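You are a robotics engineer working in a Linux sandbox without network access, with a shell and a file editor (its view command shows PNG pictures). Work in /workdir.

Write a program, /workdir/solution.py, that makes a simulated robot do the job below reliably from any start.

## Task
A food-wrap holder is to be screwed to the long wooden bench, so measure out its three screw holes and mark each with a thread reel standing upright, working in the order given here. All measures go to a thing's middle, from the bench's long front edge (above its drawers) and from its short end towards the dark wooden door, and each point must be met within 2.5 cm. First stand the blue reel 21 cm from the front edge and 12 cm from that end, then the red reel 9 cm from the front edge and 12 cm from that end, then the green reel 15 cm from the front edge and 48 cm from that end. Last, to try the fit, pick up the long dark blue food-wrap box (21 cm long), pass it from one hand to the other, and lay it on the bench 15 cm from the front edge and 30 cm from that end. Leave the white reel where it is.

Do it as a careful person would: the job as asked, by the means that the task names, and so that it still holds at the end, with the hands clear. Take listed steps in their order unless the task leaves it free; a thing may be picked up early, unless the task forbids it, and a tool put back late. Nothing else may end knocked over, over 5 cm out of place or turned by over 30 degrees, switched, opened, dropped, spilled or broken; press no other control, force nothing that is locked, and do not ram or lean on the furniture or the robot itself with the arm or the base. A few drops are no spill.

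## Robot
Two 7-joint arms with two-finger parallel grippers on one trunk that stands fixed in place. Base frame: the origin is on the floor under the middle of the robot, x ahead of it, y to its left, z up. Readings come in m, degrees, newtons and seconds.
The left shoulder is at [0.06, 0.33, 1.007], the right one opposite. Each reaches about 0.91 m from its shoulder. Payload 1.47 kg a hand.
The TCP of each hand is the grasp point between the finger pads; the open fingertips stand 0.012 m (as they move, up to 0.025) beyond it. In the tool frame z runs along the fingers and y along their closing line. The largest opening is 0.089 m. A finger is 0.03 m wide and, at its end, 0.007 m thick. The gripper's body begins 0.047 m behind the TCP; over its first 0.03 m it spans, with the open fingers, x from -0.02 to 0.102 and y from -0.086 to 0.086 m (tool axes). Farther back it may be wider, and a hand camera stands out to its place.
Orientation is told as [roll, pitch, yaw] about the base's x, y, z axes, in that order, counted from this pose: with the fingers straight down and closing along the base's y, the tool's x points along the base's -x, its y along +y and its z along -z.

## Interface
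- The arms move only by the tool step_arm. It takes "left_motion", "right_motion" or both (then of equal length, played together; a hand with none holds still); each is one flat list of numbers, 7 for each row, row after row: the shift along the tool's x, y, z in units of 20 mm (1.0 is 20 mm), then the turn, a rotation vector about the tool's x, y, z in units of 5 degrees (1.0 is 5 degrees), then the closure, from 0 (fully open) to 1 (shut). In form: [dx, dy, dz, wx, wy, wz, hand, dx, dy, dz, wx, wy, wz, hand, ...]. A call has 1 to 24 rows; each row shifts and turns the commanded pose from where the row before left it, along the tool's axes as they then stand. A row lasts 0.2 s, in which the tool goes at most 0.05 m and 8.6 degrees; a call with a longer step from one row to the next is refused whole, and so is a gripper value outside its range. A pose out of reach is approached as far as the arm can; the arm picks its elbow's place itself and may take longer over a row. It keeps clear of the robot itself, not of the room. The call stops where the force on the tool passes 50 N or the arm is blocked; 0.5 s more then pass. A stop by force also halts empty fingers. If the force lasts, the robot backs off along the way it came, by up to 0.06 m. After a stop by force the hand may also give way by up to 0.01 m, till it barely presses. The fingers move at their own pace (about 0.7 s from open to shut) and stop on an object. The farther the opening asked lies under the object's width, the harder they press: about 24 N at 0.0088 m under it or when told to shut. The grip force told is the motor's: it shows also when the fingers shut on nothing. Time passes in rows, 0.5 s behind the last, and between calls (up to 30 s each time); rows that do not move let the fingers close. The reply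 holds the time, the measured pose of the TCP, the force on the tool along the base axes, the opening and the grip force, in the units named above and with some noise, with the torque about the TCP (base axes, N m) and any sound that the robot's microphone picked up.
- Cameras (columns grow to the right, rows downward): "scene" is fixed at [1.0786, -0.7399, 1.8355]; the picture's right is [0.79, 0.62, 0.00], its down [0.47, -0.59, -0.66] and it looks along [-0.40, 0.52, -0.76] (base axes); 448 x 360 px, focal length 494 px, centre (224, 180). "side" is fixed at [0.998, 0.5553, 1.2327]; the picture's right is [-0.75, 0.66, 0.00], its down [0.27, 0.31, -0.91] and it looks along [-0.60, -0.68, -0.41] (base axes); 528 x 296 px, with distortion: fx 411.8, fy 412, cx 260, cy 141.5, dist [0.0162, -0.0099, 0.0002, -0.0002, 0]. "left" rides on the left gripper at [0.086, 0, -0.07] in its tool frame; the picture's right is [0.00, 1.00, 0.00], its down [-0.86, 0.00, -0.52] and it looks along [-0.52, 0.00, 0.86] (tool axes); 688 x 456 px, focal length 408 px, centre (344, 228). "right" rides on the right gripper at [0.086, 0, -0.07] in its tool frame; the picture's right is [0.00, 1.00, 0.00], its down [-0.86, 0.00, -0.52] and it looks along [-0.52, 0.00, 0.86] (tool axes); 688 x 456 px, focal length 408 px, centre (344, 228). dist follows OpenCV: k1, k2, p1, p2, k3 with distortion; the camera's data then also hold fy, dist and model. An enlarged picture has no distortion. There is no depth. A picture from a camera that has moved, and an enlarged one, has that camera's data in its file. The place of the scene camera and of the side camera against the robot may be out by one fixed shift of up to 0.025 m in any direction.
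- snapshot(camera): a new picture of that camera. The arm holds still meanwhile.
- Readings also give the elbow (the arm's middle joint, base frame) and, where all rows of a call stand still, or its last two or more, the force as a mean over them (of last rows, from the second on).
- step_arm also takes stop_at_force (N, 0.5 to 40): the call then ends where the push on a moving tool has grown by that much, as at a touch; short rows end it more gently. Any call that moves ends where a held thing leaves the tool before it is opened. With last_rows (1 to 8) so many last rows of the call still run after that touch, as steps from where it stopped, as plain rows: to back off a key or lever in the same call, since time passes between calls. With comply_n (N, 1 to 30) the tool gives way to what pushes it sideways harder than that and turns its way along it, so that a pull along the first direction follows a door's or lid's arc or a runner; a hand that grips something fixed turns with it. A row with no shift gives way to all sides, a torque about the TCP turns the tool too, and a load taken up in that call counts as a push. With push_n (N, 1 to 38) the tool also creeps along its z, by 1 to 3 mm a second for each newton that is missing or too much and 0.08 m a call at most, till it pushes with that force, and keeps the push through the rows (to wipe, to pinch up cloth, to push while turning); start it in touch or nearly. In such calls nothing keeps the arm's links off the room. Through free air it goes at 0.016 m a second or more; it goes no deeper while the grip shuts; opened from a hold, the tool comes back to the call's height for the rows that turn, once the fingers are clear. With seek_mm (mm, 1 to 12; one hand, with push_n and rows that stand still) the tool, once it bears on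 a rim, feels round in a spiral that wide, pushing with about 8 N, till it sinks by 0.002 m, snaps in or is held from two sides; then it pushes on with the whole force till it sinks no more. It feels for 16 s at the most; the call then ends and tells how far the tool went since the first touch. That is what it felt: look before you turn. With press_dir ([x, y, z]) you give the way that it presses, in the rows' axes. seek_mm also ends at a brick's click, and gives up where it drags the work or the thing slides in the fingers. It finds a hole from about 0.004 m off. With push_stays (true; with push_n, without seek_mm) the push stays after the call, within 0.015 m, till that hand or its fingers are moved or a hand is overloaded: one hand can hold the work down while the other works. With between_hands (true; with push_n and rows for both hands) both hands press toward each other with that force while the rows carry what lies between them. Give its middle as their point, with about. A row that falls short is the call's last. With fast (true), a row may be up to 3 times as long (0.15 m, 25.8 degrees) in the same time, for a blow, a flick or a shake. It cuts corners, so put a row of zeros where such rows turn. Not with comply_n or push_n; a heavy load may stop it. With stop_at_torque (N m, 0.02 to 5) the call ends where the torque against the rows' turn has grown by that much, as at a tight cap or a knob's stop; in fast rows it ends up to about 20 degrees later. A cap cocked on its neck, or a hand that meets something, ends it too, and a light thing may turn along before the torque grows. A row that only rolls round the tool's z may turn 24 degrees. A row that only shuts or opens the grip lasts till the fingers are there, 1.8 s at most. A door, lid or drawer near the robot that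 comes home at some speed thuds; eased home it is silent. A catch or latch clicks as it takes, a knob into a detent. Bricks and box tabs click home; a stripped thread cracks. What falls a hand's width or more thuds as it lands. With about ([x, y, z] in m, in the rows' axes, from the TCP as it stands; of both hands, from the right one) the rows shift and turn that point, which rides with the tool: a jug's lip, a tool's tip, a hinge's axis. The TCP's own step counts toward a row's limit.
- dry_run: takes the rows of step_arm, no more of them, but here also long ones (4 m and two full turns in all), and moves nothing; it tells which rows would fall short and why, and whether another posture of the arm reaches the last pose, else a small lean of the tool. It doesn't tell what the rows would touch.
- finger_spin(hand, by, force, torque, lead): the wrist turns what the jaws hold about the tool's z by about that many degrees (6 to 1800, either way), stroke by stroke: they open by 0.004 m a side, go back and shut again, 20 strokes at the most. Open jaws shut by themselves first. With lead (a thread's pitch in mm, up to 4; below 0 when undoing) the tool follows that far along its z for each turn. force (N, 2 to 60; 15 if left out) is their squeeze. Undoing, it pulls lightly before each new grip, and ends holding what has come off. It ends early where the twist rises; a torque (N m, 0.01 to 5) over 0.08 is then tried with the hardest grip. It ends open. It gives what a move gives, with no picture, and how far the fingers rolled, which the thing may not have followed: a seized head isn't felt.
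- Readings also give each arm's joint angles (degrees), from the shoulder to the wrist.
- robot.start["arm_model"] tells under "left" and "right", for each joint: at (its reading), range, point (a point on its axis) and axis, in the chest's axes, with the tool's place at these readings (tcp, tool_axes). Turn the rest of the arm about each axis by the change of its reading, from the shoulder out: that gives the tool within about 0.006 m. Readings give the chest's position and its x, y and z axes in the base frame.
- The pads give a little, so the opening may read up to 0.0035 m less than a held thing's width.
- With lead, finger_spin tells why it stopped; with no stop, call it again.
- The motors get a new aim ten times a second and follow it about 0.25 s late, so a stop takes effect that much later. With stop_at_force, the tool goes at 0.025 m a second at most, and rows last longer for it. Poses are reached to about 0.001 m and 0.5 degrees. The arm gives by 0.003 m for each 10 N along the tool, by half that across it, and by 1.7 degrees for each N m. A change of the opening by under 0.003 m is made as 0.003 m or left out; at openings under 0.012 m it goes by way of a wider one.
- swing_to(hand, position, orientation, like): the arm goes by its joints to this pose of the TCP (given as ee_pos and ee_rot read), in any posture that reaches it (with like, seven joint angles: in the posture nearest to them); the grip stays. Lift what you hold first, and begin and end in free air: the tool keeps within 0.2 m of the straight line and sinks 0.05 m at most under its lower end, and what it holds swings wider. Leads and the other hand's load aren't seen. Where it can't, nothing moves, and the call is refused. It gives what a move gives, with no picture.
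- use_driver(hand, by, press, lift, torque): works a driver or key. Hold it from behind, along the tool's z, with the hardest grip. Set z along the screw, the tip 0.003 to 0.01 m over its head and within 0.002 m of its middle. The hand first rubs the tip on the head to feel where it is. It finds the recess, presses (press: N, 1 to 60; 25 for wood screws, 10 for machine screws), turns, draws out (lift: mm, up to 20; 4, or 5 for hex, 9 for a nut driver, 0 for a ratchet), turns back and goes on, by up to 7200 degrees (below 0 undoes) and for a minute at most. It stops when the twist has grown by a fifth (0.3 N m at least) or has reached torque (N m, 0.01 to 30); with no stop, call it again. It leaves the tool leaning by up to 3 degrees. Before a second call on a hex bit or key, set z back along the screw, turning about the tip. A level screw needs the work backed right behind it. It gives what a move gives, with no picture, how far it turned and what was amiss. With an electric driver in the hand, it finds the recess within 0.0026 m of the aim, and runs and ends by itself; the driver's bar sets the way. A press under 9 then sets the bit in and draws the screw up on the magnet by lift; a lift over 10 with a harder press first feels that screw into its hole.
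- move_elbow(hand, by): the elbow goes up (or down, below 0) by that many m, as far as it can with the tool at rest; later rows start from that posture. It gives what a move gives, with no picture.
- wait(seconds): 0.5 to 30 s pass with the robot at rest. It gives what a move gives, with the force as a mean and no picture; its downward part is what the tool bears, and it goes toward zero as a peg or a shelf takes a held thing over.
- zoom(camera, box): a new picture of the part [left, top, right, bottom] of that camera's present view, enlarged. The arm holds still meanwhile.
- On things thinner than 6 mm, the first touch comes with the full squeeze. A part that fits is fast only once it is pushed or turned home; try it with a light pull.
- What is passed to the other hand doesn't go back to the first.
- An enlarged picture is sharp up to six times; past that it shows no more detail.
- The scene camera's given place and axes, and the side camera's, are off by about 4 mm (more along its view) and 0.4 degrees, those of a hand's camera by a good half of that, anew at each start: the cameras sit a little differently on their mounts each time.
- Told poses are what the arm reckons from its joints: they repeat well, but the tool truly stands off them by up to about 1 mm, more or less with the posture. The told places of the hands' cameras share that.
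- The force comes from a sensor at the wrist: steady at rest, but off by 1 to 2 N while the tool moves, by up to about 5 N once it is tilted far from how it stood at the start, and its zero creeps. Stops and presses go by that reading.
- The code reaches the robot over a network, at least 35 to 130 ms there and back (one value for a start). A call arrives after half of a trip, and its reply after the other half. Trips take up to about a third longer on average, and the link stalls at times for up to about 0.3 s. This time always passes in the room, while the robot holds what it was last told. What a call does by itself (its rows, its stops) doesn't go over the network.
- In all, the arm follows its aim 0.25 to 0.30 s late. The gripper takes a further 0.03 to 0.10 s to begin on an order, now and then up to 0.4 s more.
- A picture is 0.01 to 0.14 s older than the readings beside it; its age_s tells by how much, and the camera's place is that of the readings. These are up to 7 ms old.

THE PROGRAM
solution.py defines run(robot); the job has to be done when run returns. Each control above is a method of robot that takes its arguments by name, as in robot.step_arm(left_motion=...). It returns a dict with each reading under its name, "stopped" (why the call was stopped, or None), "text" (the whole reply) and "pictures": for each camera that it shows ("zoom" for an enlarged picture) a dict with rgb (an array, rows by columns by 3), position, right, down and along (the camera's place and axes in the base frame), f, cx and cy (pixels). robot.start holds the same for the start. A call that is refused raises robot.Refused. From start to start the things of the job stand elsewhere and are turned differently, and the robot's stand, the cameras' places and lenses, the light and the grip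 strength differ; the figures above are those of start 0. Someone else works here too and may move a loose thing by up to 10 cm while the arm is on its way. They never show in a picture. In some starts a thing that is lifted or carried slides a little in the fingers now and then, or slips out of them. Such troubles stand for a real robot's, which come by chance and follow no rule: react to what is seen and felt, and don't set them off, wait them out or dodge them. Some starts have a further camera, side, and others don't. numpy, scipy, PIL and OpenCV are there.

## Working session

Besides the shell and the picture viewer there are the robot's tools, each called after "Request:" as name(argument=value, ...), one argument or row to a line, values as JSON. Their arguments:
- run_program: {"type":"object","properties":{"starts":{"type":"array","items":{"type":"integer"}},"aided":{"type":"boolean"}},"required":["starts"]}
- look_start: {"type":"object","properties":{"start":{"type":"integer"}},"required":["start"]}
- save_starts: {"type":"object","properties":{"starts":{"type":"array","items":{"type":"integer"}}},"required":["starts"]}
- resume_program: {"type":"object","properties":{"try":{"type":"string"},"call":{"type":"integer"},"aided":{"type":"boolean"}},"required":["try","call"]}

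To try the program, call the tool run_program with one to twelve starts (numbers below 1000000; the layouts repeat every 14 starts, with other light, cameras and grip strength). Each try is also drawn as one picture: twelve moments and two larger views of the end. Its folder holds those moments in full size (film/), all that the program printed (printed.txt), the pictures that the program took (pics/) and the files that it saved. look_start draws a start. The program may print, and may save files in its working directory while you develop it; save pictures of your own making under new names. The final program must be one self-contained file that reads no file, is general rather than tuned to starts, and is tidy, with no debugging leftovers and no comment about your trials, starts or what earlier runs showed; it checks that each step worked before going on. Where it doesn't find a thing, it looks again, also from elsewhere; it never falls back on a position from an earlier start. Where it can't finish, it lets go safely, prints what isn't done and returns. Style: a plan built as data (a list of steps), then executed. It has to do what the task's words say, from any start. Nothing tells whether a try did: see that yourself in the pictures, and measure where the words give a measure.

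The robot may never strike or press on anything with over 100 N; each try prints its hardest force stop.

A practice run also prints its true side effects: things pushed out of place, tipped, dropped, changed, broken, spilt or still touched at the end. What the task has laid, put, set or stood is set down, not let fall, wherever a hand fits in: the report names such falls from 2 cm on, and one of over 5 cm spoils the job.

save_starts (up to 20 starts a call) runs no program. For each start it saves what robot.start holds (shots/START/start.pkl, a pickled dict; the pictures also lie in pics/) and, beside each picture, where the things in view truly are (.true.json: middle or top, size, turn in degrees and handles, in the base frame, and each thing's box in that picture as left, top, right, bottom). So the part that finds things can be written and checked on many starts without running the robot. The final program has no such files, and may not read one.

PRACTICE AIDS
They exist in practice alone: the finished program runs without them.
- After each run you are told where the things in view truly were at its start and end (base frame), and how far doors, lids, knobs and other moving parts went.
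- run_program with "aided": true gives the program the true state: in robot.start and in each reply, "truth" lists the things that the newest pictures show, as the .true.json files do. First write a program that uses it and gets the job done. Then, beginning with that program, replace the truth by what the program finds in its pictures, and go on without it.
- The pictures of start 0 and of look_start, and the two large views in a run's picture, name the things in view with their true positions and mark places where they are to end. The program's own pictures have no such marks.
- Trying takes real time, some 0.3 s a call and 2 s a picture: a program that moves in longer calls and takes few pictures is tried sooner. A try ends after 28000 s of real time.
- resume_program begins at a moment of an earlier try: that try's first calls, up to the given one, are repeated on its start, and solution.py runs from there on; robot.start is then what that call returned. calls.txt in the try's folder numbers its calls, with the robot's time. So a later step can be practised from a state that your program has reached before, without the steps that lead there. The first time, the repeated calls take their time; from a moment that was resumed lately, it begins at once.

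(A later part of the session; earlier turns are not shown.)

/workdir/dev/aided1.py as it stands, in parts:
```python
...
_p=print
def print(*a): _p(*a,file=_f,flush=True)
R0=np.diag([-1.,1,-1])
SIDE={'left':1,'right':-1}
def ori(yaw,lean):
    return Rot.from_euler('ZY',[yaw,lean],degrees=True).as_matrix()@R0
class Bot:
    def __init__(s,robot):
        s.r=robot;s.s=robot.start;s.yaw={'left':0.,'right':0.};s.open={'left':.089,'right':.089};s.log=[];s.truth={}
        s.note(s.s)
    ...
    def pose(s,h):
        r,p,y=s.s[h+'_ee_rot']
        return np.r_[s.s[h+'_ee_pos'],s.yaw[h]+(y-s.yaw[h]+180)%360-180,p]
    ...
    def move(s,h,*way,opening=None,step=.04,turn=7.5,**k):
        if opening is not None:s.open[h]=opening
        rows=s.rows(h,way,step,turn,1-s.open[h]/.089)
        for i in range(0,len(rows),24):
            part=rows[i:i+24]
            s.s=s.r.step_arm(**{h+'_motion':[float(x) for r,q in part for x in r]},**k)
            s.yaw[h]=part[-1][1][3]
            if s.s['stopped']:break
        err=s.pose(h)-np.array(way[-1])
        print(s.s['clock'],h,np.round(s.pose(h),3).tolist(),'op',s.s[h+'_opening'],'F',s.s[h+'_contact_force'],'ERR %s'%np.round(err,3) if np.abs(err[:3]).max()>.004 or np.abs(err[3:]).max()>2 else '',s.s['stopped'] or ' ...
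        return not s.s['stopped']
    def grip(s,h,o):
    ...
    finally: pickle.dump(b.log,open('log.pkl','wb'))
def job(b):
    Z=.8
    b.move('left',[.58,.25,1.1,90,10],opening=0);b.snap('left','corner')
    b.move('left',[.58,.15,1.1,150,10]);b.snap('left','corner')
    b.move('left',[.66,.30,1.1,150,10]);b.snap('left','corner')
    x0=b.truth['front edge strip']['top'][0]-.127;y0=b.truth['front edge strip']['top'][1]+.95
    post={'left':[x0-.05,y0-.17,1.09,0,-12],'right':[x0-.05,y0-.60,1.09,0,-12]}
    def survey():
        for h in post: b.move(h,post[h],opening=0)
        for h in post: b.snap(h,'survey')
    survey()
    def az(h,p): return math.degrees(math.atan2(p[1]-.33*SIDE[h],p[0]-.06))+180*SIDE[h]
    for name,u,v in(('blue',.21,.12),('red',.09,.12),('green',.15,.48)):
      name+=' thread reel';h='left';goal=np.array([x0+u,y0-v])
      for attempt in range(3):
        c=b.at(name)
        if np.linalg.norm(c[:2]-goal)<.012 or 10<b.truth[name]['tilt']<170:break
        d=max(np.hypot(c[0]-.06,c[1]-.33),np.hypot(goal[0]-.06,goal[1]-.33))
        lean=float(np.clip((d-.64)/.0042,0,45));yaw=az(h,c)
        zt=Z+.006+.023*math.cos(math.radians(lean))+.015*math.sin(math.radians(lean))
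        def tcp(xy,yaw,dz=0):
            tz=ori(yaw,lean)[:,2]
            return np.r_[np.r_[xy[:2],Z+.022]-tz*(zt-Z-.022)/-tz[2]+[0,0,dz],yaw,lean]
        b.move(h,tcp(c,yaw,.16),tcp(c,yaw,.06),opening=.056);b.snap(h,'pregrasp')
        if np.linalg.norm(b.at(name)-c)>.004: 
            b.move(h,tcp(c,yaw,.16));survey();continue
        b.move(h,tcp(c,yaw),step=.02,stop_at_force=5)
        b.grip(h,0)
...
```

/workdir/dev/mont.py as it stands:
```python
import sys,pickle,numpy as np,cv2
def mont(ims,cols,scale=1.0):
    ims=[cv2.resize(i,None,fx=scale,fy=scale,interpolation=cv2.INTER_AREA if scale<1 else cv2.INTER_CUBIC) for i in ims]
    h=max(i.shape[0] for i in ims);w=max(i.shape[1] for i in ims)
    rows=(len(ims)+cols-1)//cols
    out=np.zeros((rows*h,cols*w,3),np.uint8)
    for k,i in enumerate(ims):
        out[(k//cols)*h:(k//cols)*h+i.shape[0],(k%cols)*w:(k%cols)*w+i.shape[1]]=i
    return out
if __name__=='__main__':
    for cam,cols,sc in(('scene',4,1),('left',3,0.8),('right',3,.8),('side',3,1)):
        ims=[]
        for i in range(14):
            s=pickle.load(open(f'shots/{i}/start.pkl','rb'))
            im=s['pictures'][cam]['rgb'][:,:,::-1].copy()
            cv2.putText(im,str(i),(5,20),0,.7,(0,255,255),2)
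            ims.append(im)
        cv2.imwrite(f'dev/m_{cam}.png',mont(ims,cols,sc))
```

```bash
cd /workdir; cat > dev/data.py <<'E'
import pickle,glob,numpy as np,cv2,sys
sys.path.insert(0,'/workdir/dev');sys.path.insert(0,'/workdir')
from mont import mont
def load(run): return pickle.load(open(f'/workdir/runs/{run}/log.pkl','rb'))
def lab(e,t):
    im=e['pic']['rgb'][:,:,::-1].copy();cv2.putText(im,t,(5,25),0,.8,(0,255,255),2);return im
E
python3 - <<'E'
import sys;sys.path.insert(0,'dev')
from data import *
L=load('005_start7')
print([(i,e['tag'],e['cam']) for i,e in enumerate(L)])
sel=[0,1,2,3,4,5,6,7,8,9]+[i for i,e in enumerate(L) if e['tag'].startswith('box')][:8]
cv2.imwrite('dev/a.png',mont([lab(L[i],L[i]['tag']+' '+L[i]['cam']) for i in sel[:16]],4,0.62))
E
```

```text
[(0, 'corner', 'left'), (1, 'corner', 'left'), (2, 'corner', 'left'), (3, 'survey', 'left'), (4, 'survey', 'right'), (5, 'pregrasp', 'left'), (6, 'lifted', 'left'), (7, 'carried', 'left'), (8, 'released', 'left'), (9, 'left it', 'left'), (10, 'survey', 'left'), (11, 'survey', 'right'), (12, 'pregrasp', 'left'), (13, 'lifted', 'left'), (14, 'carried', 'left'), (15, 'released', 'left'), (16, 'left it', 'left'), (17, 'survey', 'left'), (18, 'survey', 'right'), (19, 'pregrasp', 'left'), (20, 'lifted', 'left'), (21, 'carried', 'left'), (22, 'released', 'left'), (23, 'left it', 'left'), (24, 'survey', 'left'), (25, 'survey', 'right'), (26, 'box pregrasp', 'right'), (27, 'box lifted', 'right'), (28, 'box carried', 'right'), (29, 'box carried', 'left'), (30, 'box pretake', 'left'), (31, 'both', 'scene'), (32, 'box taken', 'left'), (33, 'box taken', 'right'), (34, 'box carried', 'left'), (35, 'survey', 'left'), (36, 'survey', 'right')]
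```

View /workdir/dev/a.png

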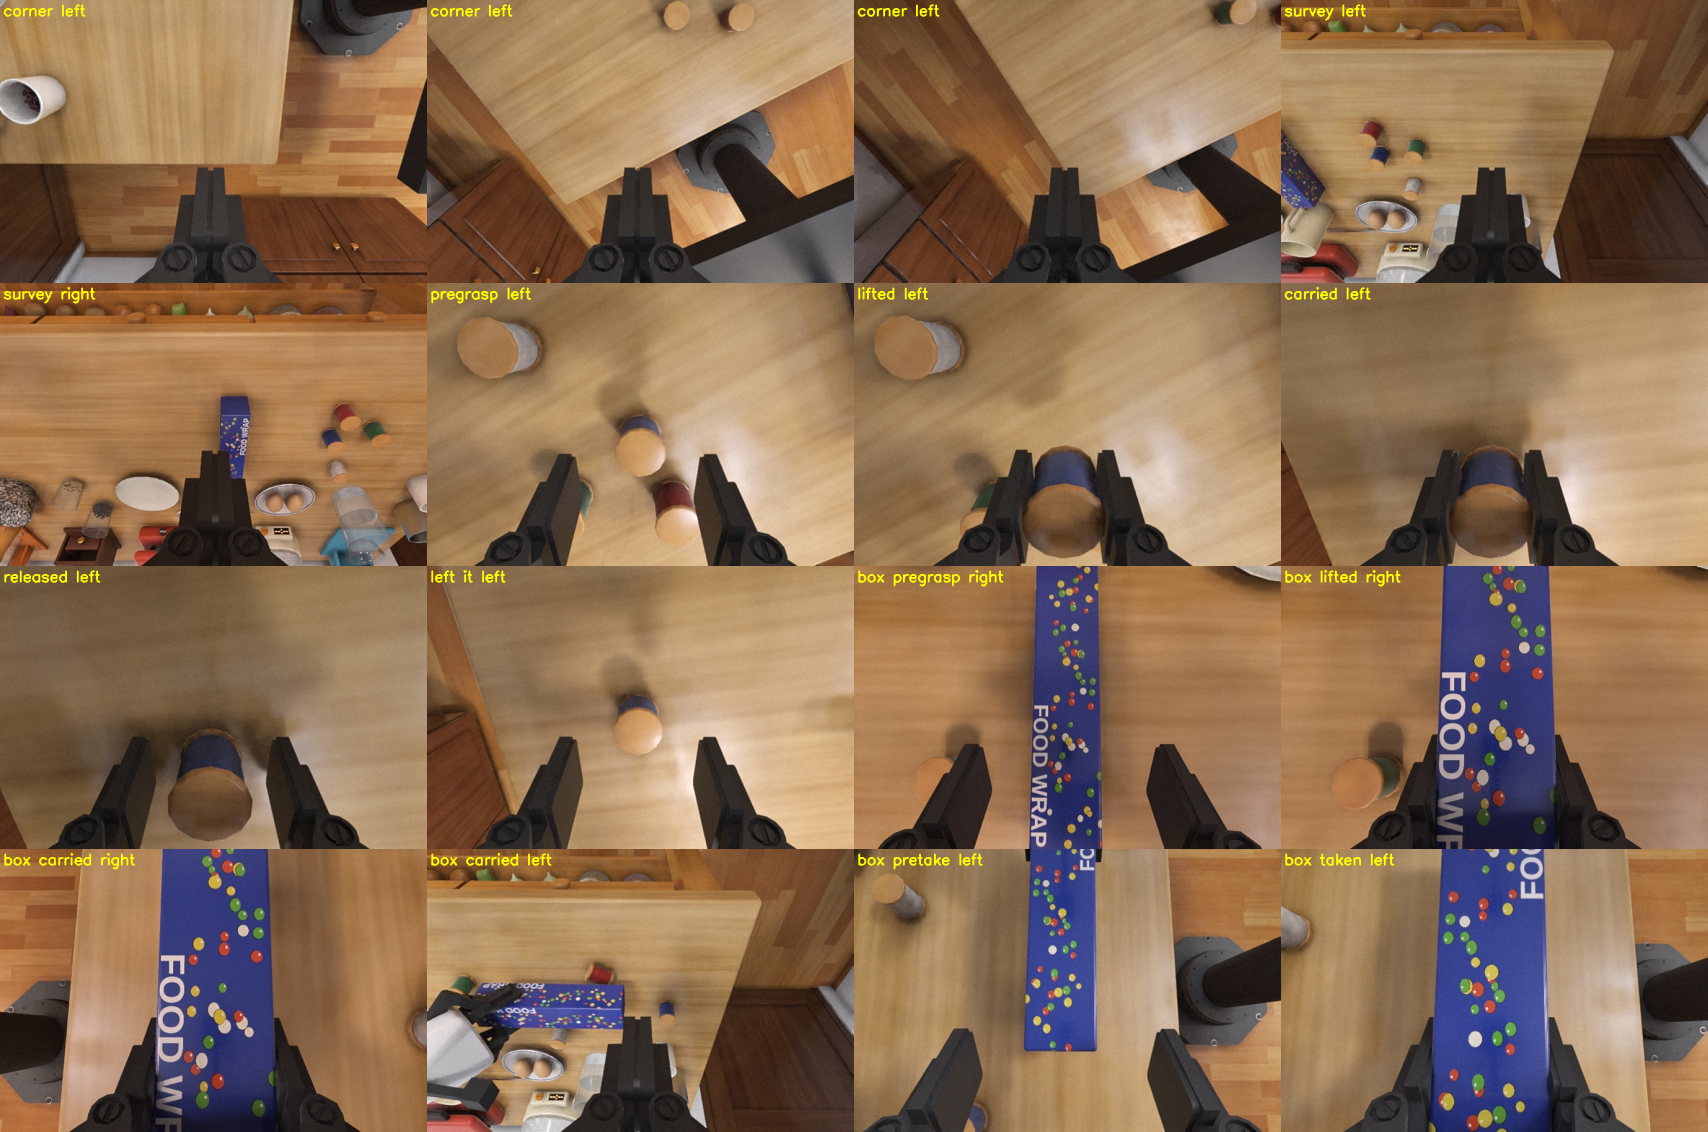

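```bash
cd /workdir; sed -n '56,68p' runs/005_start6/calls.txt | cut -c1-150; cp dev/aided1.py dev/base.py; python3 - <<'E'
s=open('dev/aided1.py').read()
head=s[:s.index('def job(b):')].replace("def print(*a): _p(*a,file=_f,flush=True)","")
head=head.replace("s.yaw={'left':0.,'right':0.}","s.yaw={h:SIDE[h]*((SIDE[h]*s.s[h+'_ee_rot'][2]+60)%360-60) for h in SIDE}").replace("s.open={'left':.089,'right':.089}","s.open={h:s.s[h+'_opening'] for h in SIDE}")
head=head.replace("        return not s.s['stopped']","        if np.abs(err[:3]).max()>.004: print([ (k,v) for k,v in s.s.items() if isinstance(v,str) and k not in('text','stopped')])\n        return not s.s['stopped']")
open('dev/base.py','w').write(head)
open('solution.py','w').write(head+'''
def job(b):
    print(b.pose('left'),b.s['left_joint angles'],b.s['left_elbow'])
    b.move('left',b.pose('left')+[0,0,.1,0,0]);print(b.s['left_joint angles'],b.s['left_elbow'])
    b.move('left',[.55,.2,1.0,170,20])
    def dry(h,*way):
        rows=b.rows(h,way,.3,60,0)
        r=b.r.dry_run(**{h+'_motion':[float(x) for r,q in rows for x in r]})
        return r['text']
    for lean,yo,z in((0,0,.83),(0,0,.95),(15,0,.83),(15,0,.95),(30,0,.83),(30,0,.95),(45,0,.83),(60,0,.83),(30,50,.83),(30,-50,.83),(-20,-180,.83)):
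        lo,hi=.5,1.0
        for k in range(7):
            d=(lo+hi)/2;a=math.radians(-25)
            t=dry('left',[.06+d*math.cos(a),.33+d*math.sin(a),z,155+yo,lean])
            if 'every row' in t: lo=d
            else: hi=d;why=t
        R=ori(155+yo,lean);w=np.array([lo*math.cos(a),lo*math.sin(a),z-1.007])-.247*R[:,2]
        ax=w@R[:,2];rad=np.linalg.norm(w-ax*R[:,2])
        print(lean,yo,z,round(lo,3),'wrist',round(math.hypot(ax,rad-.076),3),why[28:90])
''')
E
```

```text
56 82.1 s step_arm
57 83.1 s step_arm
58 83.2 s snapshot
59 84.8 s step_arm
60 84.8 s snapshot
61 85.6 s step_arm
62 90.2 s step_arm
63 91.0 s step_arm
64 91.1 s snapshot
65 91.2 s snapshot
66 96.6 s step_arm
67 98.0 s step_arm
68 98.0 s snapshot
```

Request:
resume_program(
  try="005_start6",
  call=60,
  aided=true,
)

```text
start 6: the program ran to its end; ended at 93 s after 79 calls; force stops 0; side effects: none; picture: runs/006_start6/film.png
truly, at the start (base frame, m): blue thread reel middle [0.702, -0.013, 0.82], turned -67.0 degrees; front edge strip top [0.597, -0.58, 0.8], turned -90.0 degrees; red thread reel middle [0.607, -0.011, 0.82], turned -121.0 degrees; green thread reel middle [0.651, 0.072, 0.82], turned -109.0 degrees; food wrap box middle [0.677, -0.199, 0.825], turned 180.0 degrees; white thread reel middle [0.76, 0.03, 0.82], turned 180.0 degrees
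truly, at the end (base frame, m): blue thread reel middle [0.682, 0.249, 0.82], turned -45.0 degrees; front edge strip top [0.597, -0.58, 0.8], turned -90.0 degrees; red thread reel middle [0.56, 0.25, 0.82], turned -98.0 degrees; green thread reel middle [0.62, -0.11, 0.82], turned -124.0 degrees; food wrap box middle [0.677, -0.199, 0.825], turned 180.0 degrees; white thread reel middle [0.76, 0.03, 0.82], turned 180.0 degrees; red bean cup middle [0.83, 0.25, 0.83], turned 180.0 degrees; small water jug middle [0.866, 0.1, 0.86], turned 180.0 degrees; spoon drawer middle [0.675, 0.057, 0.663], slid to 0.0 (shut 0.0, open 0.32); steel ice beaker middle [0.94, 0.28, 0.84], turned 180.0 degrees; egg middle [0.88, -0.036, 0.824], turned 34.0 degrees
truly, parts that move: spoon drawer slides from 0 (shut) to 320 (open) mm: 0 at the start, 0 to 0 on the way, 0 at the end; chopstick drawer slides from 0 (shut) to 320 (open) mm: 0 at the start, 0 to 0 on the way, 0 at the end
[ 6.184e-01 -1.064e-01  9.020e-01  1.424e+02  1.720e+01] [175.3, -74.1, -92.5, 73.8, -83.0, 77.3, 32.3] [0.3462, 0.301, 1.085]
85.6 left [0.618, -0.106, 0.902, 142.4, 17.2] op 0.0557 F [-0.2, -0.3, -0.2] ERR [-0.   0.  -0.1  0.   0. ]  
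[('left hand out of reach, approached as far as the arm can', 'row 1 (row 1: joint 1 at its end (1 is at the shoulder); short by 0.033 m and 0.0 degrees)')]
[175.3, -74.1, -92.5, 73.8, -83.0, 77.3, 32.3] [0.3462, 0.301, 1.085]
88.8 left [0.552, 0.2, 1.0, 169.6, 20.0] op 0.0557 F [0.0, -0.3, 0.1]   
0 0 0.83 0.723 wrist 0.65 row 1 (row 1: the arm is stretched; short by 0.006 m and 1.0 d
0 0 0.95 0.699 wrist 0.652 row 1 (row 1: the arm is stretched; short by 0.006 m and 1.0 d
15 0 0.83 0.785 wrist 0.649 row 2 (row 2: the arm is stretched; short by 0.006 m and 0.0 d
15 0 0.95 0.766 wrist 0.649 row 1 (row 1: the arm is stretched; short by 0.005 m and 0.0 d
30 0 0.83 0.84 wrist 0.651 row 2 (row 2: the arm is stretched; short by 0.008 m and 0.0 d
30 0 0.95 0.828 wrist 0.65 row 2 (row 2: the arm is stretched; short by 0.006 m and 0.0 d
45 0 0.83 0.875 wrist 0.649 row 2 (row 2: the arm is stretched; short by 0.006 m and 0.0 d
60 0 0.83 0.891 wrist 0.65 row 2 (row 2: the arm is stretched; short by 0.006 m and 1.0 d
30 50 0.83 0.797 wrist 0.651 row 2 (row 2: the arm is stretched; short by 0.007 m and 1.0 d
30 -50 0.83 0.797 wrist 0.651 row 2 (row 2: joint 1 at its end (1 is at the shoulder); short
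-20 -180 0.83 0.805 wrist 0.649 row 4 (row 4: joint 7 at its end (1 is at the shoulder); short
```

```bash
cd /workdir; python3 - <<'E'
import sys;sys.path.insert(0,'dev')
from data import *
for r in('005_start6','005_start3'):
  print(r)
  for e in load(r):
    h=e['cam']
    if h=='scene' or e['tag'] in('lifted','released','left it','box lifted'):continue
    if e['tag']=='survey' and h=='right' and e['state']['clock']>20 and e['state']['clock']<120: continue
    print(' ',e['tag'][:12].ljust(12),h[0],[round(x) for x in e['state'][h+'_joint angles']],np.round(e['state'][h+'_elbow'],2).tolist())
E
```

```text
005_start6
  corner       l [54, 17, -61, 84, 25, 90, -96] [0.16, 0.27, 1.28]
  corner       l [80, 15, -72, 90, 18, 76, -23] [0.12, 0.25, 1.28]
  corner       l [43, 30, -62, 72, 33, 86, -45] [0.21, 0.25, 1.25]
  survey       l [74, -37, -37, 124, -30, 78, -134] [0.05, 0.48, 1.27]
  survey       r [73, -42, -38, 126, -33, 81, -136] [0.04, -0.5, 1.25]
  pregrasp     l [61, 52, -51, 76, 50, 51, -25] [0.22, 0.13, 1.16]
  carried      l [57, 42, -57, 108, 59, 37, -38] [0.22, 0.17, 1.2]
  survey       l [80, -40, -40, 124, -33, 81, -131] [0.06, 0.49, 1.26]
  pregrasp     l [64, 49, -51, 75, 38, 72, -19] [0.2, 0.13, 1.18]
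  carried      l [68, 34, -64, 117, 39, 53, -27] [0.17, 0.18, 1.24]
  survey       l [158, 35, -147, 126, 17, 72, -176] [-0.05, 0.25, 1.27]
  pregrasp     l [162, -37, -130, 99, -40, 44, 25] [0.26, 0.35, 1.22]
  carried      l [175, -77, -97, 76, -86, 72, 34] [0.35, 0.3, 1.06]
  survey       l [128, -79, -42, 119, -66, 121, -104] [0.26, 0.53, 1.1]
  box pregrasp r [44, 11, -36, 131, -51, 0, 62] [0.15, -0.28, 1.29]
  box carried  r [-36, 64, 77, 103, -38, 40, -46] [0.31, -0.44, 1.12]
  box carried  l [128, -79, -42, 119, -66, 121, -104] [0.26, 0.53, 1.1]
  box pretake  l [122, -99, -69, 104, -66, 83, -41] [0.26, 0.55, 0.98]
  box taken    l [124, -99, -78, 107, -70, 73, -40] [0.27, 0.54, 0.97]
  box taken    r [-50, 60, 89, 104, -32, 53, -49] [0.26, -0.49, 1.15]
  box carried  l [128, -98, -84, 101, -70, 68, -46] [0.28, 0.53, 0.97]
  survey       l [125, -75, -44, 119, -63, 117, -105] [0.25, 0.53, 1.12]
  survey       r [-76, 64, 134, 123, -53, 101, -117] [0.16, -0.56, 1.17]
005_start3
  corner       l [37, 11, -38, 84, 17, 87, -91] [0.16, 0.3, 1.29]
  corner       l [50, 7, -34, 90, 7, 74, -15] [0.14, 0.29, 1.29]
  corner       l [32, 23, -42, 73, 22, 82, -39] [0.21, 0.28, 1.26]
  survey       l [54, -30, -23, 126, -19, 73, -143] [0.01, 0.43, 1.28]
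  survey       r [73, -41, -38, 126, -32, 81, -136] [0.04, -0.5, 1.25]
  pregrasp     l [52, 44, -33, 78, 30, 47, -16] [0.23, 0.16, 1.19]
  carried      l [44, 33, -41, 107, 36, 34, -24] [0.22, 0.22, 1.23]
  survey       l [60, -32, -28, 125, -22, 75, -141] [0.02, 0.44, 1.28]
  pregrasp     l [56, 38, -31, 82, 20, 66, -12] [0.2, 0.17, 1.21]
  carried      l [49, 22, -42, 118, 20, 47, -14] [0.18, 0.24, 1.26]
  survey       l [71, -36, -35, 124, -28, 78, -136] [0.04, 0.47, 1.27]
  pregrasp     l [67, 29, -46, 107, 33, 39, -21] [0.16, 0.18, 1.25]
  carried      l [64, 45, -37, 80, 33, 48, -18] [0.19, 0.13, 1.19]
  survey       l [62, -33, -29, 125, -23, 75, -140] [0.03, 0.45, 1.28]
  pregrasp     l [64, 38, -37, 90, 31, 44, -18] [0.18, 0.15, 1.21]
  carried      l [61, 47, -31, 81, 33, 43, -18] [0.2, 0.13, 1.17]
  survey       l [58, -32, -27, 125, -21, 74, -142] [0.02, 0.44, 1.28]
  box pregrasp r [0, -16, -5, 165, -15, -10, 10] [0.03, -0.34, 1.3]
  box carried  r [144, -66, -102, 103, -40, 41, -45] [0.31, -0.45, 1.12]
  box carried  l [58, -32, -27, 125, -21, 74, -142] [0.02, 0.44, 1.28]
  box pretake  l [40, 21, -46, 105, 58, 76, -117] [0.19, 0.27, 1.27]
  box taken    l [44, 26, -42, 108, 65, 68, -120] [0.2, 0.24, 1.25]
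  box taken    r [130, -62, -90, 103, -33, 54, -49] [0.27, -0.49, 1.15]
  box carried  l [39, 36, -39, 101, 70, 70, -124] [0.24, 0.23, 1.22]
  survey       l [63, -33, -30, 125, -23, 75, -140] [0.03, 0.45, 1.28]
  survey       r [105, -64, -45, 123, -54, 102, -117] [0.16, -0.56, 1.17]
```

```bash
cd /workdir; cat > dev/stats.py <<'E'
import sys;sys.path.insert(0,'dev')
from data import *
def proj(p,P):
    d=P-p['position'];z=d@p['along']
    return np.stack([p['cx']+p['f']*(d@p['right'])/z,p['cy']+p['f']*(d@p['down'])/z],-1)
def samp(F,uv):
    uv=uv[(uv[:,0]>2)&(uv[:,0]<685)&(uv[:,1]>2)&(uv[:,1]<453)]
    return F[uv[:,1].astype(int),uv[:,0].astype(int)]
S={}
for run in sorted(glob.glob('runs/005_*')):
    for e in load(run[5:]):
        if e['tag'] not in('survey','pregrasp','box pregrasp'):continue
        p=e['pic'];g=np.log(cv2.GaussianBlur(p['rgb'].astype(np.float32),(0,0),.8)+8)
        F=np.dstack([g[...,0]-g[...,1],g[...,2]-g[...,1],g[...,1]])
        X,Y=np.meshgrid(np.arange(.54,.78,.005),np.arange(-.5,.35,.005));B=samp(F,proj(p,np.c_[X.ravel(),Y.ravel(),np.full(X.size,.8)]))
        B=B[B[:,1]<-.15];b=np.median(B,0)
        S.setdefault('bench abs',[]).append(b[None]);S.setdefault('bench '+e['tag'],[]).append(B-b)
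        for t in e['truth']:
            if 'reel' in t['name'] and t['tilt']<5:
                c=np.array(t['centre']);a=np.arctan2(*(p['position']-c)[1::-1])+np.linspace(-.7,.7,7)
                u=proj(p,c)
                if e['tag']=='survey' and not(abs(u[0]-344)<110 and u[1]>250):
                    P=np.array([c+[.015*np.cos(x),.015*np.sin(x),z] for x in a for z in(-.007,0,.005)])
                    v=samp(F,proj(p,P))
                    if len(v):S.setdefault(t['name'],[]).append(np.median(v-b,0)[None])
                if u[1]<270 or abs(u[0]-344)>200:
                    v=samp(F,proj(p,np.array([c+[x,y,.02] for x in(-.006,0,.006) for y in(-.006,0,.006)])))
                    if len(v):S.setdefault('flange',[]).append(np.median(v-b,0)[None])
            if 'box' in t['name'] and t['yaw']>170 and e['cam']=='right':
                c=np.array(t['centre'])
                for nm,P in(('box top',[c+[x,y,.025] for x in np.linspace(-.09,.0,20) for y in(-.012,0,.012)]),('box end',[c+[-.105,y,z] for z in(-.01,0,.01) for y in(-.012,0,.012)])):
                    v=samp(F,proj(p,np.array(P)))
                    if len(v) and not(nm=='box end' and e['tag']!='survey'):S.setdefault(nm,[]).append(np.median(v-b,0)[None])
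        if e['tag']=='survey':S.setdefault('finger',[]).append((F[290:330,335:352].reshape(-1,3)-b))
for k,v in S.items():
    v=np.concatenate(v);print(k.ljust(20),len(v),*[np.round(np.percentile(v[:,i],[1,10,50,90,99]),2).tolist() for i in range(3)])
E
python3 dev/stats.py
```

```text
bench abs            177 [0.1, 0.13, 0.16, 0.21, 0.31] [-0.43, -0.37, -0.33, -0.3, -0.25] [4.81, 4.87, 5.01, 5.12, 5.19]
bench survey         662563 [-0.05, -0.02, 0.0, 0.03, 0.08] [-0.11, -0.05, 0.0, 0.04, 0.1] [-0.63, -0.17, 0.0, 0.08, 0.13]
blue thread reel     24 [-0.34, -0.33, -0.3, -0.27, -0.23] [0.72, 0.76, 0.8, 0.84, 0.87] [-1.13, -1.05, -0.93, -0.77, -0.68]
red thread reel      84 [0.38, 0.41, 0.54, 0.59, 0.62] [0.25, 0.27, 0.32, 0.34, 0.35] [-1.27, -1.18, -0.91, -0.72, -0.55]
flange               332 [0.02, 0.04, 0.06, 0.08, 0.1] [-0.14, -0.12, -0.06, -0.02, -0.01] [-0.16, -0.07, 0.02, 0.07, 0.1]
green thread reel    122 [-0.57, -0.54, -0.48, -0.42, -0.37] [-0.04, 0.0, 0.05, 0.08, 0.11] [-0.84, -0.77, -0.56, -0.43, -0.31]
finger               85680 [-0.15, -0.13, -0.09, -0.06, -0.04] [0.25, 0.28, 0.31, 0.34, 0.37] [-1.45, -1.35, -1.19, -0.99, -0.93]
box top              46 [-0.37, -0.35, -0.28, -0.21, -0.21] [0.66, 0.76, 0.86, 1.01, 1.05] [-0.85, -0.81, -0.62, -0.47, -0.44]
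box end              38 [-0.31, -0.3, -0.28, -0.27, -0.26] [0.93, 0.96, 0.97, 1.0, 1.01] [-1.14, -1.09, -0.88, -0.79, -0.78]
bench pregrasp       72677 [-0.09, -0.05, 0.0, 0.05, 0.12] [-0.15, -0.08, 0.0, 0.09, 0.17] [-1.01, -0.26, 0.0, 0.2, 0.29]
bench box pregrasp   27260 [-0.15, -0.02, 0.0, 0.03, 0.07] [-0.17, -0.06, 0.0, 0.06, 0.14] [-0.6, -0.22, 0.0, 0.1, 0.18]
```

```bash
cd /workdir; mkdir -p src; cat > src/1_head.py <<'E'
"""Mark three screw holes on the bench with thread reels, then try the fit with the food-wrap box.

The bench's corner, the reels and the box are found by fitting their shapes to the pictures of the
hand cameras.  PLAN is then worked off in order.  After every action the bench is looked at again,
and the first step that does not hold is done next; so a thing that has slipped, fallen over or been
moved is dealt with like any other.

A hand's pose is [x, y, z, heading, lean].  The heading is the direction of the hand's camera side,
and the lean tips the fingers from straight down towards it (degrees).  The closing line stays level.
"""
import itertools
import math
from dataclasses import dataclass, replace

import cv2
import numpy as np
from scipy.spatial.transform import Rotation


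@dataclass(frozen=True)
class Step:
    action: str
    thing: str
    from_front: float
    from_end: float


PLAN = [
    Step("stand", "blue reel", from_front=0.21, from_end=0.12),
    Step("stand", "red reel", from_front=0.09, from_end=0.12),
    Step("stand", "green reel", from_front=0.15, from_end=0.48),
    Step("pass and lay", "box", from_front=0.15, from_end=0.30),
]
LEAVE_ALONE = ["white reel"]

TOLERANCE = 0.025               # what the task allows
AIM = 0.012                     # a thing farther off than this is placed again

REEL_RADIUS, REEL_HALF = 0.016, 0.020
THREAD_RADIUS, THREAD_HALF = 0.015, 0.017
BOX_HALVES = [(0.105, 0.0225, 0.025), (0.105, 0.025, 0.0225)]   # on either kind of long face

SIDE = {"left": 1, "right": -1}
OTHER = {"left": "right", "right": "left"}
FULL_OPENING = 0.089
UP = np.array([0.0, 0.0, 1.0])


class Trouble(Exception):
    """An action has not gone as planned."""


# ---------------------------------------------------------------- geometry

def turned(heading, rise=0.0):
    """Axes whose x points along `heading` and rises by `rise` (degrees; numbers or arrays)."""
    angles = np.stack(np.broadcast_arrays(heading, np.negative(rise)), axis=-1)
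    return Rotation.from_euler("ZY", angles, degrees=True).as_matrix()


def tool_axes(pose):
    return turned(pose[3], pose[4]) * [1, -1, -1]


def wrap(angle, period=360.0):
    return (angle + period / 2) % period - period / 2


def bearing(vector):
    return math.degrees(math.atan2(vector[1], vector[0]))


def raised(pose, by):
    return pose + [0, 0, by, 0, 0]


def backed(pose, by):
    """The pose drawn back along the fingers."""
    return pose - np.r_[by * tool_axes(pose)[:, 2], 0, 0]


def grid(*axes):
    return np.stack(np.meshgrid(*axes, indexing="ij"), axis=-1).reshape(-1, len(axes))


@dataclass(frozen=True)
class Bench:
    corner: np.ndarray          # where the front edge meets the door end, on the top
    heading: float              # direction from the front edge to the back

    @property
    def top(self):
        return self.corner[2]

    def point(self, from_front, from_end, height=0.0):
        local = np.stack(np.broadcast_arrays(from_front, np.negative(from_end), height), axis=-1)
        return self.corner + local @ turned(self.heading).T

    def measures(self, point):
        """Distances from the front edge and from the door end."""
        return ((point - self.corner) @ turned(self.heading))[..., :2] * [1, -1]


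@dataclass(frozen=True)
class Thing:
    """A reel or the box.  Its own x is its long axis, so an upright reel has a rise of 90."""
    name: str
    centre: np.ndarray
    heading: float
    rise: float
    half: tuple = (REEL_HALF, REEL_RADIUS, REEL_RADIUS)

    @property
    def axes(self):
        return turned(self.heading, self.rise)

    @property
    def upright(self):
        return abs(self.rise) > 45

    @property
    def half_height(self):
        return float(np.abs(self.axes[2]) @ self.half)

    def distance(self, points):
        """How far the points are from the surface (below 0: inside)."""
        local = np.abs((points - self.centre) @ self.axes)
        if self.name == "box":
            beyond = local - self.half
        else:
            beyond = np.stack([local[..., 0], np.hypot(local[..., 1], local[..., 2])], -1) - self.half[:2]
        return np.linalg.norm(np.maximum(beyond, 0), axis=-1) + np.minimum(beyond.max(axis=-1), 0)

    def corners(self):
        return self.centre + (grid(*[(-1, 1)] * 3) * self.half) @ self.axes.T


def fingertip(opening):
    """How far the fingertips stand beyond the TCP."""
    return 0.025 - 0.013 * (opening / FULL_OPENING) ** 3


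def finger_blocks(opening):
    """Both fingers with their links, as (x, y, z) ranges in the tool's frame."""
    tip, inner = fingertip(opening), opening / 2
    parts = [(0.007, tip - 0.018, tip), (0.014, tip - 0.045, tip - 0.018), (0.034, -0.047, tip - 0.045)]
    return [((-0.015, 0.015), (side * inner, side * (inner + thick)), (near, far))
            for side in (-1, 1) for thick, near, far in parts]


E
cat > src/2_vision.py <<'E'
# ---------------------------------------------------------------- pictures

def ramp(value, middle, width):
    return np.clip((value - middle) / width, -1, 1).astype(np.float32)


class View:
    """A picture of a hand camera, and what its pixels speak for (+1) or against (-1)."""

    def __init__(self, picture, tcp, axes, opening):
        self.eye = np.asarray(picture["position"], float)
        self.axes = np.array([picture["right"], picture["down"], picture["along"]], float).T
        self.focal = float(picture["f"])
        self.middle = np.array([picture["cx"], picture["cy"]], float) - 0.5
        red, green, blue = cv2.split(np.log(cv2.GaussianBlur(picture["rgb"].astype(np.float32), (0, 0), 0.8) + 8))
        self.tints = np.dstack([red - green, blue - green, green])
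        self.clear = np.ones(green.shape, np.float32)
        for block in finger_blocks(opening):
            self.blank(self.clear, tcp + grid(*block) @ axes.T, margin=5)
        self.edges = self.edge_directions()
        self.evidence = {}

    def pixels(self, points):
        local = (points - self.eye) @ self.axes
        return self.middle + self.focal * local[..., :2] / np.maximum(local[..., 2:], 1e-3)

    def sample(self, image, points):
        """The image's values at a table of points in space; 0 outside the picture."""
        where = np.clip(self.pixels(points), -99, 9999).astype(np.float32)
        return cv2.remap(image, where, None, cv2.INTER_LINEAR)

    def blank(self, image, points, margin):
        """Zero the image over the outline of the points."""
        hull = cv2.convexHull(np.clip(self.pixels(points), -9999, 9999).round().astype(np.int32))
        cv2.fillConvexPoly(image, hull, 0)
        cv2.polylines(image, [hull], True, 0, 2 * margin)

    def edge_directions(self):
        """Per pixel the edge's normal as a doubled angle, of a length from 0 (flat) to 1."""
        smooth = cv2.GaussianBlur(self.tints * np.float32([1, 1, 0.4]), (0, 0), 1.0)
        down, right = np.gradient(smooth, axis=(0, 1))
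        xx, yy, xy = (right * right).sum(2), (down * down).sum(2), (right * down).sum(2)
        return np.dstack([xx - yy, 2 * xy]) * (self.clear / (xx + yy + 0.014 ** 2))[..., None]

    def outline(self, points, tangents):
        """How well edges run through the points along the tangents, from -1 to 1."""
        run = self.pixels(points + 1e-3 * tangents) - self.pixels(points)
        twice = 2 * np.arctan2(run[..., 1], run[..., 0])
        edges = self.sample(self.edges, points)
        return -(edges[..., 0] * np.cos(twice) + edges[..., 1] * np.sin(twice))

    def read_colours(self, bench):
        """Tell the things' colours apart, with the bare wood of the bench as the reference."""
        spots = bench.point(*grid(np.arange(0.02, 0.32, 0.006), np.arange(0.02, 1.0, 0.006)).T)[None]
        tints = self.sample(self.tints, spots)[self.sample(self.clear, spots) > 0.99]
        wood = tints[tints[:, 0] - tints[:, 1] > 0.15]
        if len(wood) < 20:
            wood = self.tints[self.clear > 0]
        red, blue, light = np.moveaxis(self.tints - np.median(wood, axis=0), 2, 0)
        blueness, dark = blue - 0.4 * red, ramp(-light, 0.1, 0.15)
        grey = np.minimum(ramp(blueness, 0.19, 0.08), ramp(-blueness, -0.62, 0.1))
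        colours = {
            "box": ramp(blueness, 0.38, 0.25),
            "blue reel": np.minimum(ramp(blueness, 0.52, 0.2), dark),
            "red reel": np.minimum(ramp(red + 0.5 * blue, 0.27, 0.15), dark),
            "green reel": ramp(-red - 0.5 * blue, 0.18, 0.1),
            "white reel": np.minimum.reduce([grey, ramp(-red, 0.0, 0.05), ramp(-np.abs(light + 0.3), -0.5, 0.1)]),
            "bare wood": np.minimum(ramp(-np.abs(blueness), -0.17, 0.05), ramp(-np.abs(red), -0.2, 0.05)),
        }
        self.evidence = {name: image * self.clear for name, image in colours.items()}
        return self


def climb(score, start, spread, rounds=12, trials=96):
    """Cross-entropy search near `start` for the parameters with the best score."""
    random = np.random.default_rng(0)
    mean, scatter = np.array(start, float), np.diag(np.square(spread))
    for _ in range(rounds):
        tried = random.multivariate_normal(mean, scatter, trials)
        tried[0] = mean
        best = tried[np.argsort(-score(tried))[:trials // 8]]
        scatter = 0.3 * scatter + 0.7 * (best - mean).T @ (best - mean) / len(best)
        mean = best.mean(axis=0)
    return mean, float(score(mean[None])[0])


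def corner_in_view(view, level):
    """The corner that two long edges make round a plain surface, as it appears on the plane z = level."""
    def best_corner(middle, heading, cell, span):
        front, end, gap = round(0.26 / cell), round(0.18 / cell), round(0.012 / cell)
        count = 2 * round(span / cell) + 1
        us, vs = np.arange(count + end) * cell - span, np.arange(count + front) * cell - span
        frame = Bench(middle, heading)
        points = frame.point(us[:, None], vs[None, :])
        seen = view.sample(view.clear, points)
        along_front = view.outline(points, turned(heading)[:, 1])
        along_end = view.outline(points, turned(heading)[:, 0])

        def mean(values, rows, columns):
            def total(image):
                sums = cv2.integral(np.float64(image))
                part = [sums[i:i + count, j:j + count] for i in rows for j in columns]
                return part[0] - part[1] - part[2] + part[3]
            size = (rows[1] - rows[0]) * (columns[1] - columns[0])
            return total(values) / np.maximum(total(seen), 0.6 * size)

        front_edge, end_edge = mean(along_front, (0, 1), (gap, front)), mean(along_end, (gap, end), (0, 1))
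        plain = 1 - mean(np.abs(along_front), (gap, end // 2), (gap, front // 2))
        score = np.sqrt(np.maximum(front_edge, 0) * np.maximum(end_edge, 0)) * plain ** 2
        i, j = np.unravel_index(score.argmax(), score.shape)
        return score[i, j], frame.point(us[i], vs[j]), heading

    below = np.r_[view.eye[:2], level]
    _, corner, heading = max((best_corner(below, h, 0.003, 0.33) for h in np.arange(-15, 15.1, 1.5)),
                             key=lambda found: found[0])
    return max((best_corner(corner, heading + h, 0.0007, 0.007) for h in np.arange(-1.6, 1.61, 0.2)),
               key=lambda found: found[0])


def find_bench(views, level):
    """The bench, if the lines of sight to its corner meet in one point at a table's height."""
    sights = [(view.eye, *corner_in_view(view, level)) for view in views]
    for pair in itertools.combinations([sight for sight in sights if sight[1] > 0.25], 2):
        (eye_a, _, corner_a, heading_a), (eye_b, _, corner_b, heading_b) = pair
        rays = np.array([corner_a - eye_a, eye_b - corner_b]).T
        lengths = np.linalg.lstsq(rays, eye_b - eye_a, rcond=None)[0]
        on_a, on_b = eye_a + lengths[0] * rays[:, 0], eye_b - lengths[1] * rays[:, 1]
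        if np.linalg.norm(on_a - on_b) < 0.005 and abs(heading_a - heading_b) < 1.5 and abs(on_a[2] - level) < 0.12:
            return Bench((on_a + on_b) / 2, (heading_a + heading_b) / 2)
    return None


def reel_scores(view, name, centres, axes, detail=10):
    """For each supposed reel, how well its thread's colour and its near flange's rim are borne out."""
    sight = view.eye - centres
    sight /= np.linalg.norm(sight, axis=1, keepdims=True)
    axes = axes * np.where((sight * axes).sum(1, keepdims=True) < 0, -1, 1)
    end_on = (sight * axes).sum(1, keepdims=True)
    side_on = np.sqrt(np.maximum(1 - end_on ** 2, 1e-6))
    facing = ((sight - end_on * axes) / side_on)[:, None]
    centres, axes = centres[:, None], axes[:, None]
    across = np.cross(axes, facing)

    even = (np.arange(detail) + 0.5) / detail
    aside, along = grid(THREAD_RADIUS * (2 * even - 1), even).T
    out = np.sqrt(THREAD_RADIUS ** 2 - aside ** 2)
    overhang = np.sqrt(REEL_RADIUS ** 2 - aside ** 2) - out
    shown = np.maximum(2 * THREAD_HALF - overhang * end_on / side_on, 0)
    points = centres + aside[:, None] * across + out[:, None] * facing + (along * shown - THREAD_HALF)[..., None] * axes
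    thread = (view.sample(view.evidence[name], points) * shown * side_on).mean(1) / (2 * THREAD_HALF)

    angles = np.linspace(0, 2 * np.pi, 4 * detail, endpoint=False)[:, None]
    spokes = np.cos(angles) * facing + np.sin(angles) * across
    rim = view.outline(centres + REEL_HALF * axes + REEL_RADIUS * spokes, np.cross(axes, spokes))
    return thread + 0.5 * rim.mean(1) * end_on[:, 0]


def fit_reel(views, bench, guess, spread):
    """The reel near `guess` that fits best, standing or lying as the guess does, and its score."""
    height = bench.top + (REEL_HALF if guess.upright else THREAD_RADIUS)

    def score(tried):
        centres = np.c_[tried[:, :2], np.full(len(tried), height)]
        axes = turned(tried[:, 2], guess.rise)[..., 0]
        return np.mean([reel_scores(view, guess.name, centres, axes) for view in views], axis=0)

    start = [*guess.centre[:2], guess.heading]
    (x, y, heading), quality = climb(score, start, [spread, spread, 0 if guess.upright else 15])
    return replace(guess, centre=np.array([x, y, height]), heading=heading), quality


def fit_any_reel(views, bench, name, near):
    """The reel near a point, whether it stands or lies, and its score."""
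    guesses = [Thing(name, near, 0, 90)] + [Thing(name, near, heading, 0) for heading in (0, 45, 90, 135)]
    return max((fit_reel(views, bench, guess, 0.005) for guess in guesses), key=lambda fit: fit[1])


def find_reel(views, bench, name):
    spots = bench.point(*grid(np.arange(0.0, 0.42, 0.006), np.arange(0.0, 0.95, 0.006)).T, REEL_HALF)
    axes = np.tile(UP, (len(spots), 1))
    scores = np.mean([reel_scores(view, name, spots, axes, detail=5) for view in views], axis=0)
    fits = []
    for _ in range(2):
        near = spots[scores.argmax()]
        fits.append(fit_any_reel(views, bench, name, near))
        scores[np.linalg.norm(spots - near, axis=1) < 0.03] = -1
        if scores.max() < 0.4 * fits[0][1]:
            break
    return max(fits, key=lambda fit: fit[1])


def box_scores(view, centres, axes, half, pitch):
    """For each supposed box, the blue within its outline less the wood, as a share of one long face."""
    total = 0
    for normal in range(3):
        counts = [1 if k == normal else math.ceil(2 * half[k] / pitch) for k in range(3)]
        face = grid(*[((np.arange(n) + 0.5) / n * 2 - 1) * h for n, h in zip(counts, half)])
        outward = axes[..., normal] * np.sign(((view.eye - centres) * axes[..., normal]).sum(1, keepdims=True))
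        points = (centres + half[normal] * outward)[:, None] + face @ axes.transpose(0, 2, 1)
        sight = view.eye - points
        range_ = np.linalg.norm(sight, axis=2)
        seen = np.maximum((sight * outward[:, None]).sum(2), 0) / range_ ** 3
        total += (view.sample(view.evidence["box"], points) * seen).mean(1) * np.prod(half) / half[normal]
    return total * np.sum((view.eye - centres.mean(axis=0)) ** 2) / (half[0] * half[1])


def fit_box(views, guess, along, aside=0.0, height=0.0, heading=0.0, rise=0.0):
    """The box near `guess` that fits best, and its score; the arguments tell how far the guess may be out."""
    level = turned(guess.heading)

    def score(tried):
        centres = guess.centre + tried[:, :3] @ level.T
        axes = turned(guess.heading + tried[:, 3], guess.rise + tried[:, 4])
        return np.mean([box_scores(view, centres, axes, guess.half, 0.004) for view in views], axis=0)

    best, quality = climb(score, np.zeros(5), [along, aside, height, heading, rise], rounds=16)
    return replace(guess, centre=guess.centre + level @ best[:3], heading=guess.heading + best[3],
                   rise=guess.rise + best[4]), quality


def find_box(views, bench):
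    half = BOX_HALVES[0]
    tried = grid(np.arange(0.0, 0.42, 0.02), np.arange(0.04, 1.1, 0.02), np.arange(0, 180, 15))
    centres, axes = bench.point(tried[:, 0], tried[:, 1], half[2]), turned(tried[:, 2])
    best = np.sum([box_scores(view, centres, axes, half, 0.018) for view in views], axis=0).argmax()
    guesses = [Thing("box", np.r_[centres[best, :2], bench.top + half[2]], tried[best, 2], 0, half)
               for half in BOX_HALVES]
    return max((fit_box(views, guess, along=0.015, aside=0.008, heading=6) for guess in guesses),
               key=lambda fit: fit[1])


E
cat > dev/vis.py <<'E'
import sys;sys.path.insert(0,'/workdir/dev')
from data import *
import time
exec(open('/workdir/src/1_head.py').read());exec(open('/workdir/src/2_vision.py').read())
def mkview(e):
    s=e['state'];h=e['cam']
    R=Rotation.from_euler('xyz',s[h+'_ee_rot'],degrees=True).as_matrix()*[-1,1,-1]
    return View(e['pic'],np.array(s[h+'_ee_pos']),R,s[h+'_opening'])
def truebench(L):
    for e in L:
        for t in e['truth'] or []:
            if 'strip' in t['name']: return Bench(np.array([t['top'][0]-.127,t['top'][1]+.95,.8]),0.)
NM={'blue thread reel':'blue reel','red thread reel':'red reel','green thread reel':'green reel','white thread reel':'white reel','food wrap box':'box'}
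def truths(*es):
    return {NM[t['name']]:t for e in es for t in e['truth'] or [] if t['name'] in NM}
E
cat > dev/t_corner.py <<'E'
from vis import *
np.set_printoptions(precision=1,suppress=True)
for run in sorted(glob.glob('/workdir/runs/005_*')):
    L=load(run.split('/')[-1]);B=truebench(L);t=time.time()
    vs=[mkview(e) for e in L[:3]]
    r=[corner_in_view(v,.8) for v in vs]
    b=find_bench(vs[1:],.8)
    print(run[-7:],[(round(q,2),np.round((c-B.corner)[:2]*1e3).tolist(),round(float(h),1)) for q,c,h in r],b and (b.corner-B.corner)*1e3,round(time.time()-t,1))
L=load('005_start7');ims=[]
for i in(3,5,6,30):
    v=mkview(L[i]);im=L[i]['pic']['rgb'][:,:,::-1].copy();im[v.clear==0,2]+=60;ims.append(im)
for i in(3,5,6,1):
    v=mkview(L[i]);ims.append(cv2.cvtColor((np.linalg.norm(v.edges,axis=2)*255).astype(np.uint8),cv2.COLOR_GRAY2BGR))
cv2.imwrite('/workdir/dev/a.png',mont(ims,4,.6))
E
cd dev; python3 t_corner.py | sed 's/np.float64//g'
```

```text
_start0 [((0.83), [1.0, 1.0], -0.0), ((0.81), [-1.0, -0.0], 0.2), ((0.74), [1.0, -1.0], 0.2)] [ 0.2 -1.   0. ] 5.6
_start1 [((0.51), [-208.0, -55.0], -0.0), ((0.82), [1.0, 1.0], -0.4), ((0.88), [0.0, 2.0], -0.0)] [ 0.2  2.4 -1.2] 5.6
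start10 [((0.8), [4.0, 2.0], -0.4), ((0.81), [3.0, 1.0], -0.2), ((0.83), [1.0, 2.0], -0.4)] [2.4 1.7 0.5] 5.5
start11 [((0.84), [1.0, -3.0], -0.2), ((0.83), [1.0, -5.0], -0.0), ((0.74), [2.0, -4.0], -0.0)] [-0.3 -2.8 -3. ] 5.3
start13 [((0.67), [4.0, -3.0], -0.0), ((0.82), [2.0, 1.0], -0.0), ((0.87), [2.0, -0.0], 0.4)] [ 3.5 -1.3  2.4] 5.4
_start2 [((0.48), [-209.0, -34.0], -0.0), ((0.79), [2.0, -3.0], -0.0), ((0.84), [2.0, -1.0], -0.0)] [-0.3  0.5 -4.1] 5.5
_start3 [((0.84), [2.0, 1.0], -0.2), ((0.83), [-1.0, 1.0], 0.2), ((0.7), [2.0, 2.0], -0.2)] [-2.8  4.3 -5.5] 5.8
_start5 [((0.78), [1.0, -5.0], 0.2), ((0.79), [3.0, -6.0], -0.0), ((0.84), [5.0, -1.0], -0.4)] [ -2.2   3.  -11.2] 5.4
_start6 [((0.84), [3.0, 2.0], -0.4), ((0.82), [2.0, 2.0], -0.0), ((0.7), [2.0, 3.0], -0.5)] [ 0.7  3.3 -2.1] 5.7
_start7 [((0.82), [3.0, -2.0], -0.4), ((0.81), [2.0, -3.0], -0.2), ((0.69), [4.0, -1.0], -0.4)] [-0.4  0.7 -6.5] 5.7
_start8 [((0.83), [2.0, -4.0], 0.2), ((0.82), [2.0, -5.0], 0.2), ((0.74), [4.0, -4.0], -0.0)] [-0.1 -2.1 -5.6] 5.4
_start9 [((0.83), [1.0, -4.0], 0.4), ((0.82), [1.0, -3.0], 0.4), ((0.74), [5.0, -1.0], -0.2)] [-1.3  1.7 -8.1] 6.1
```

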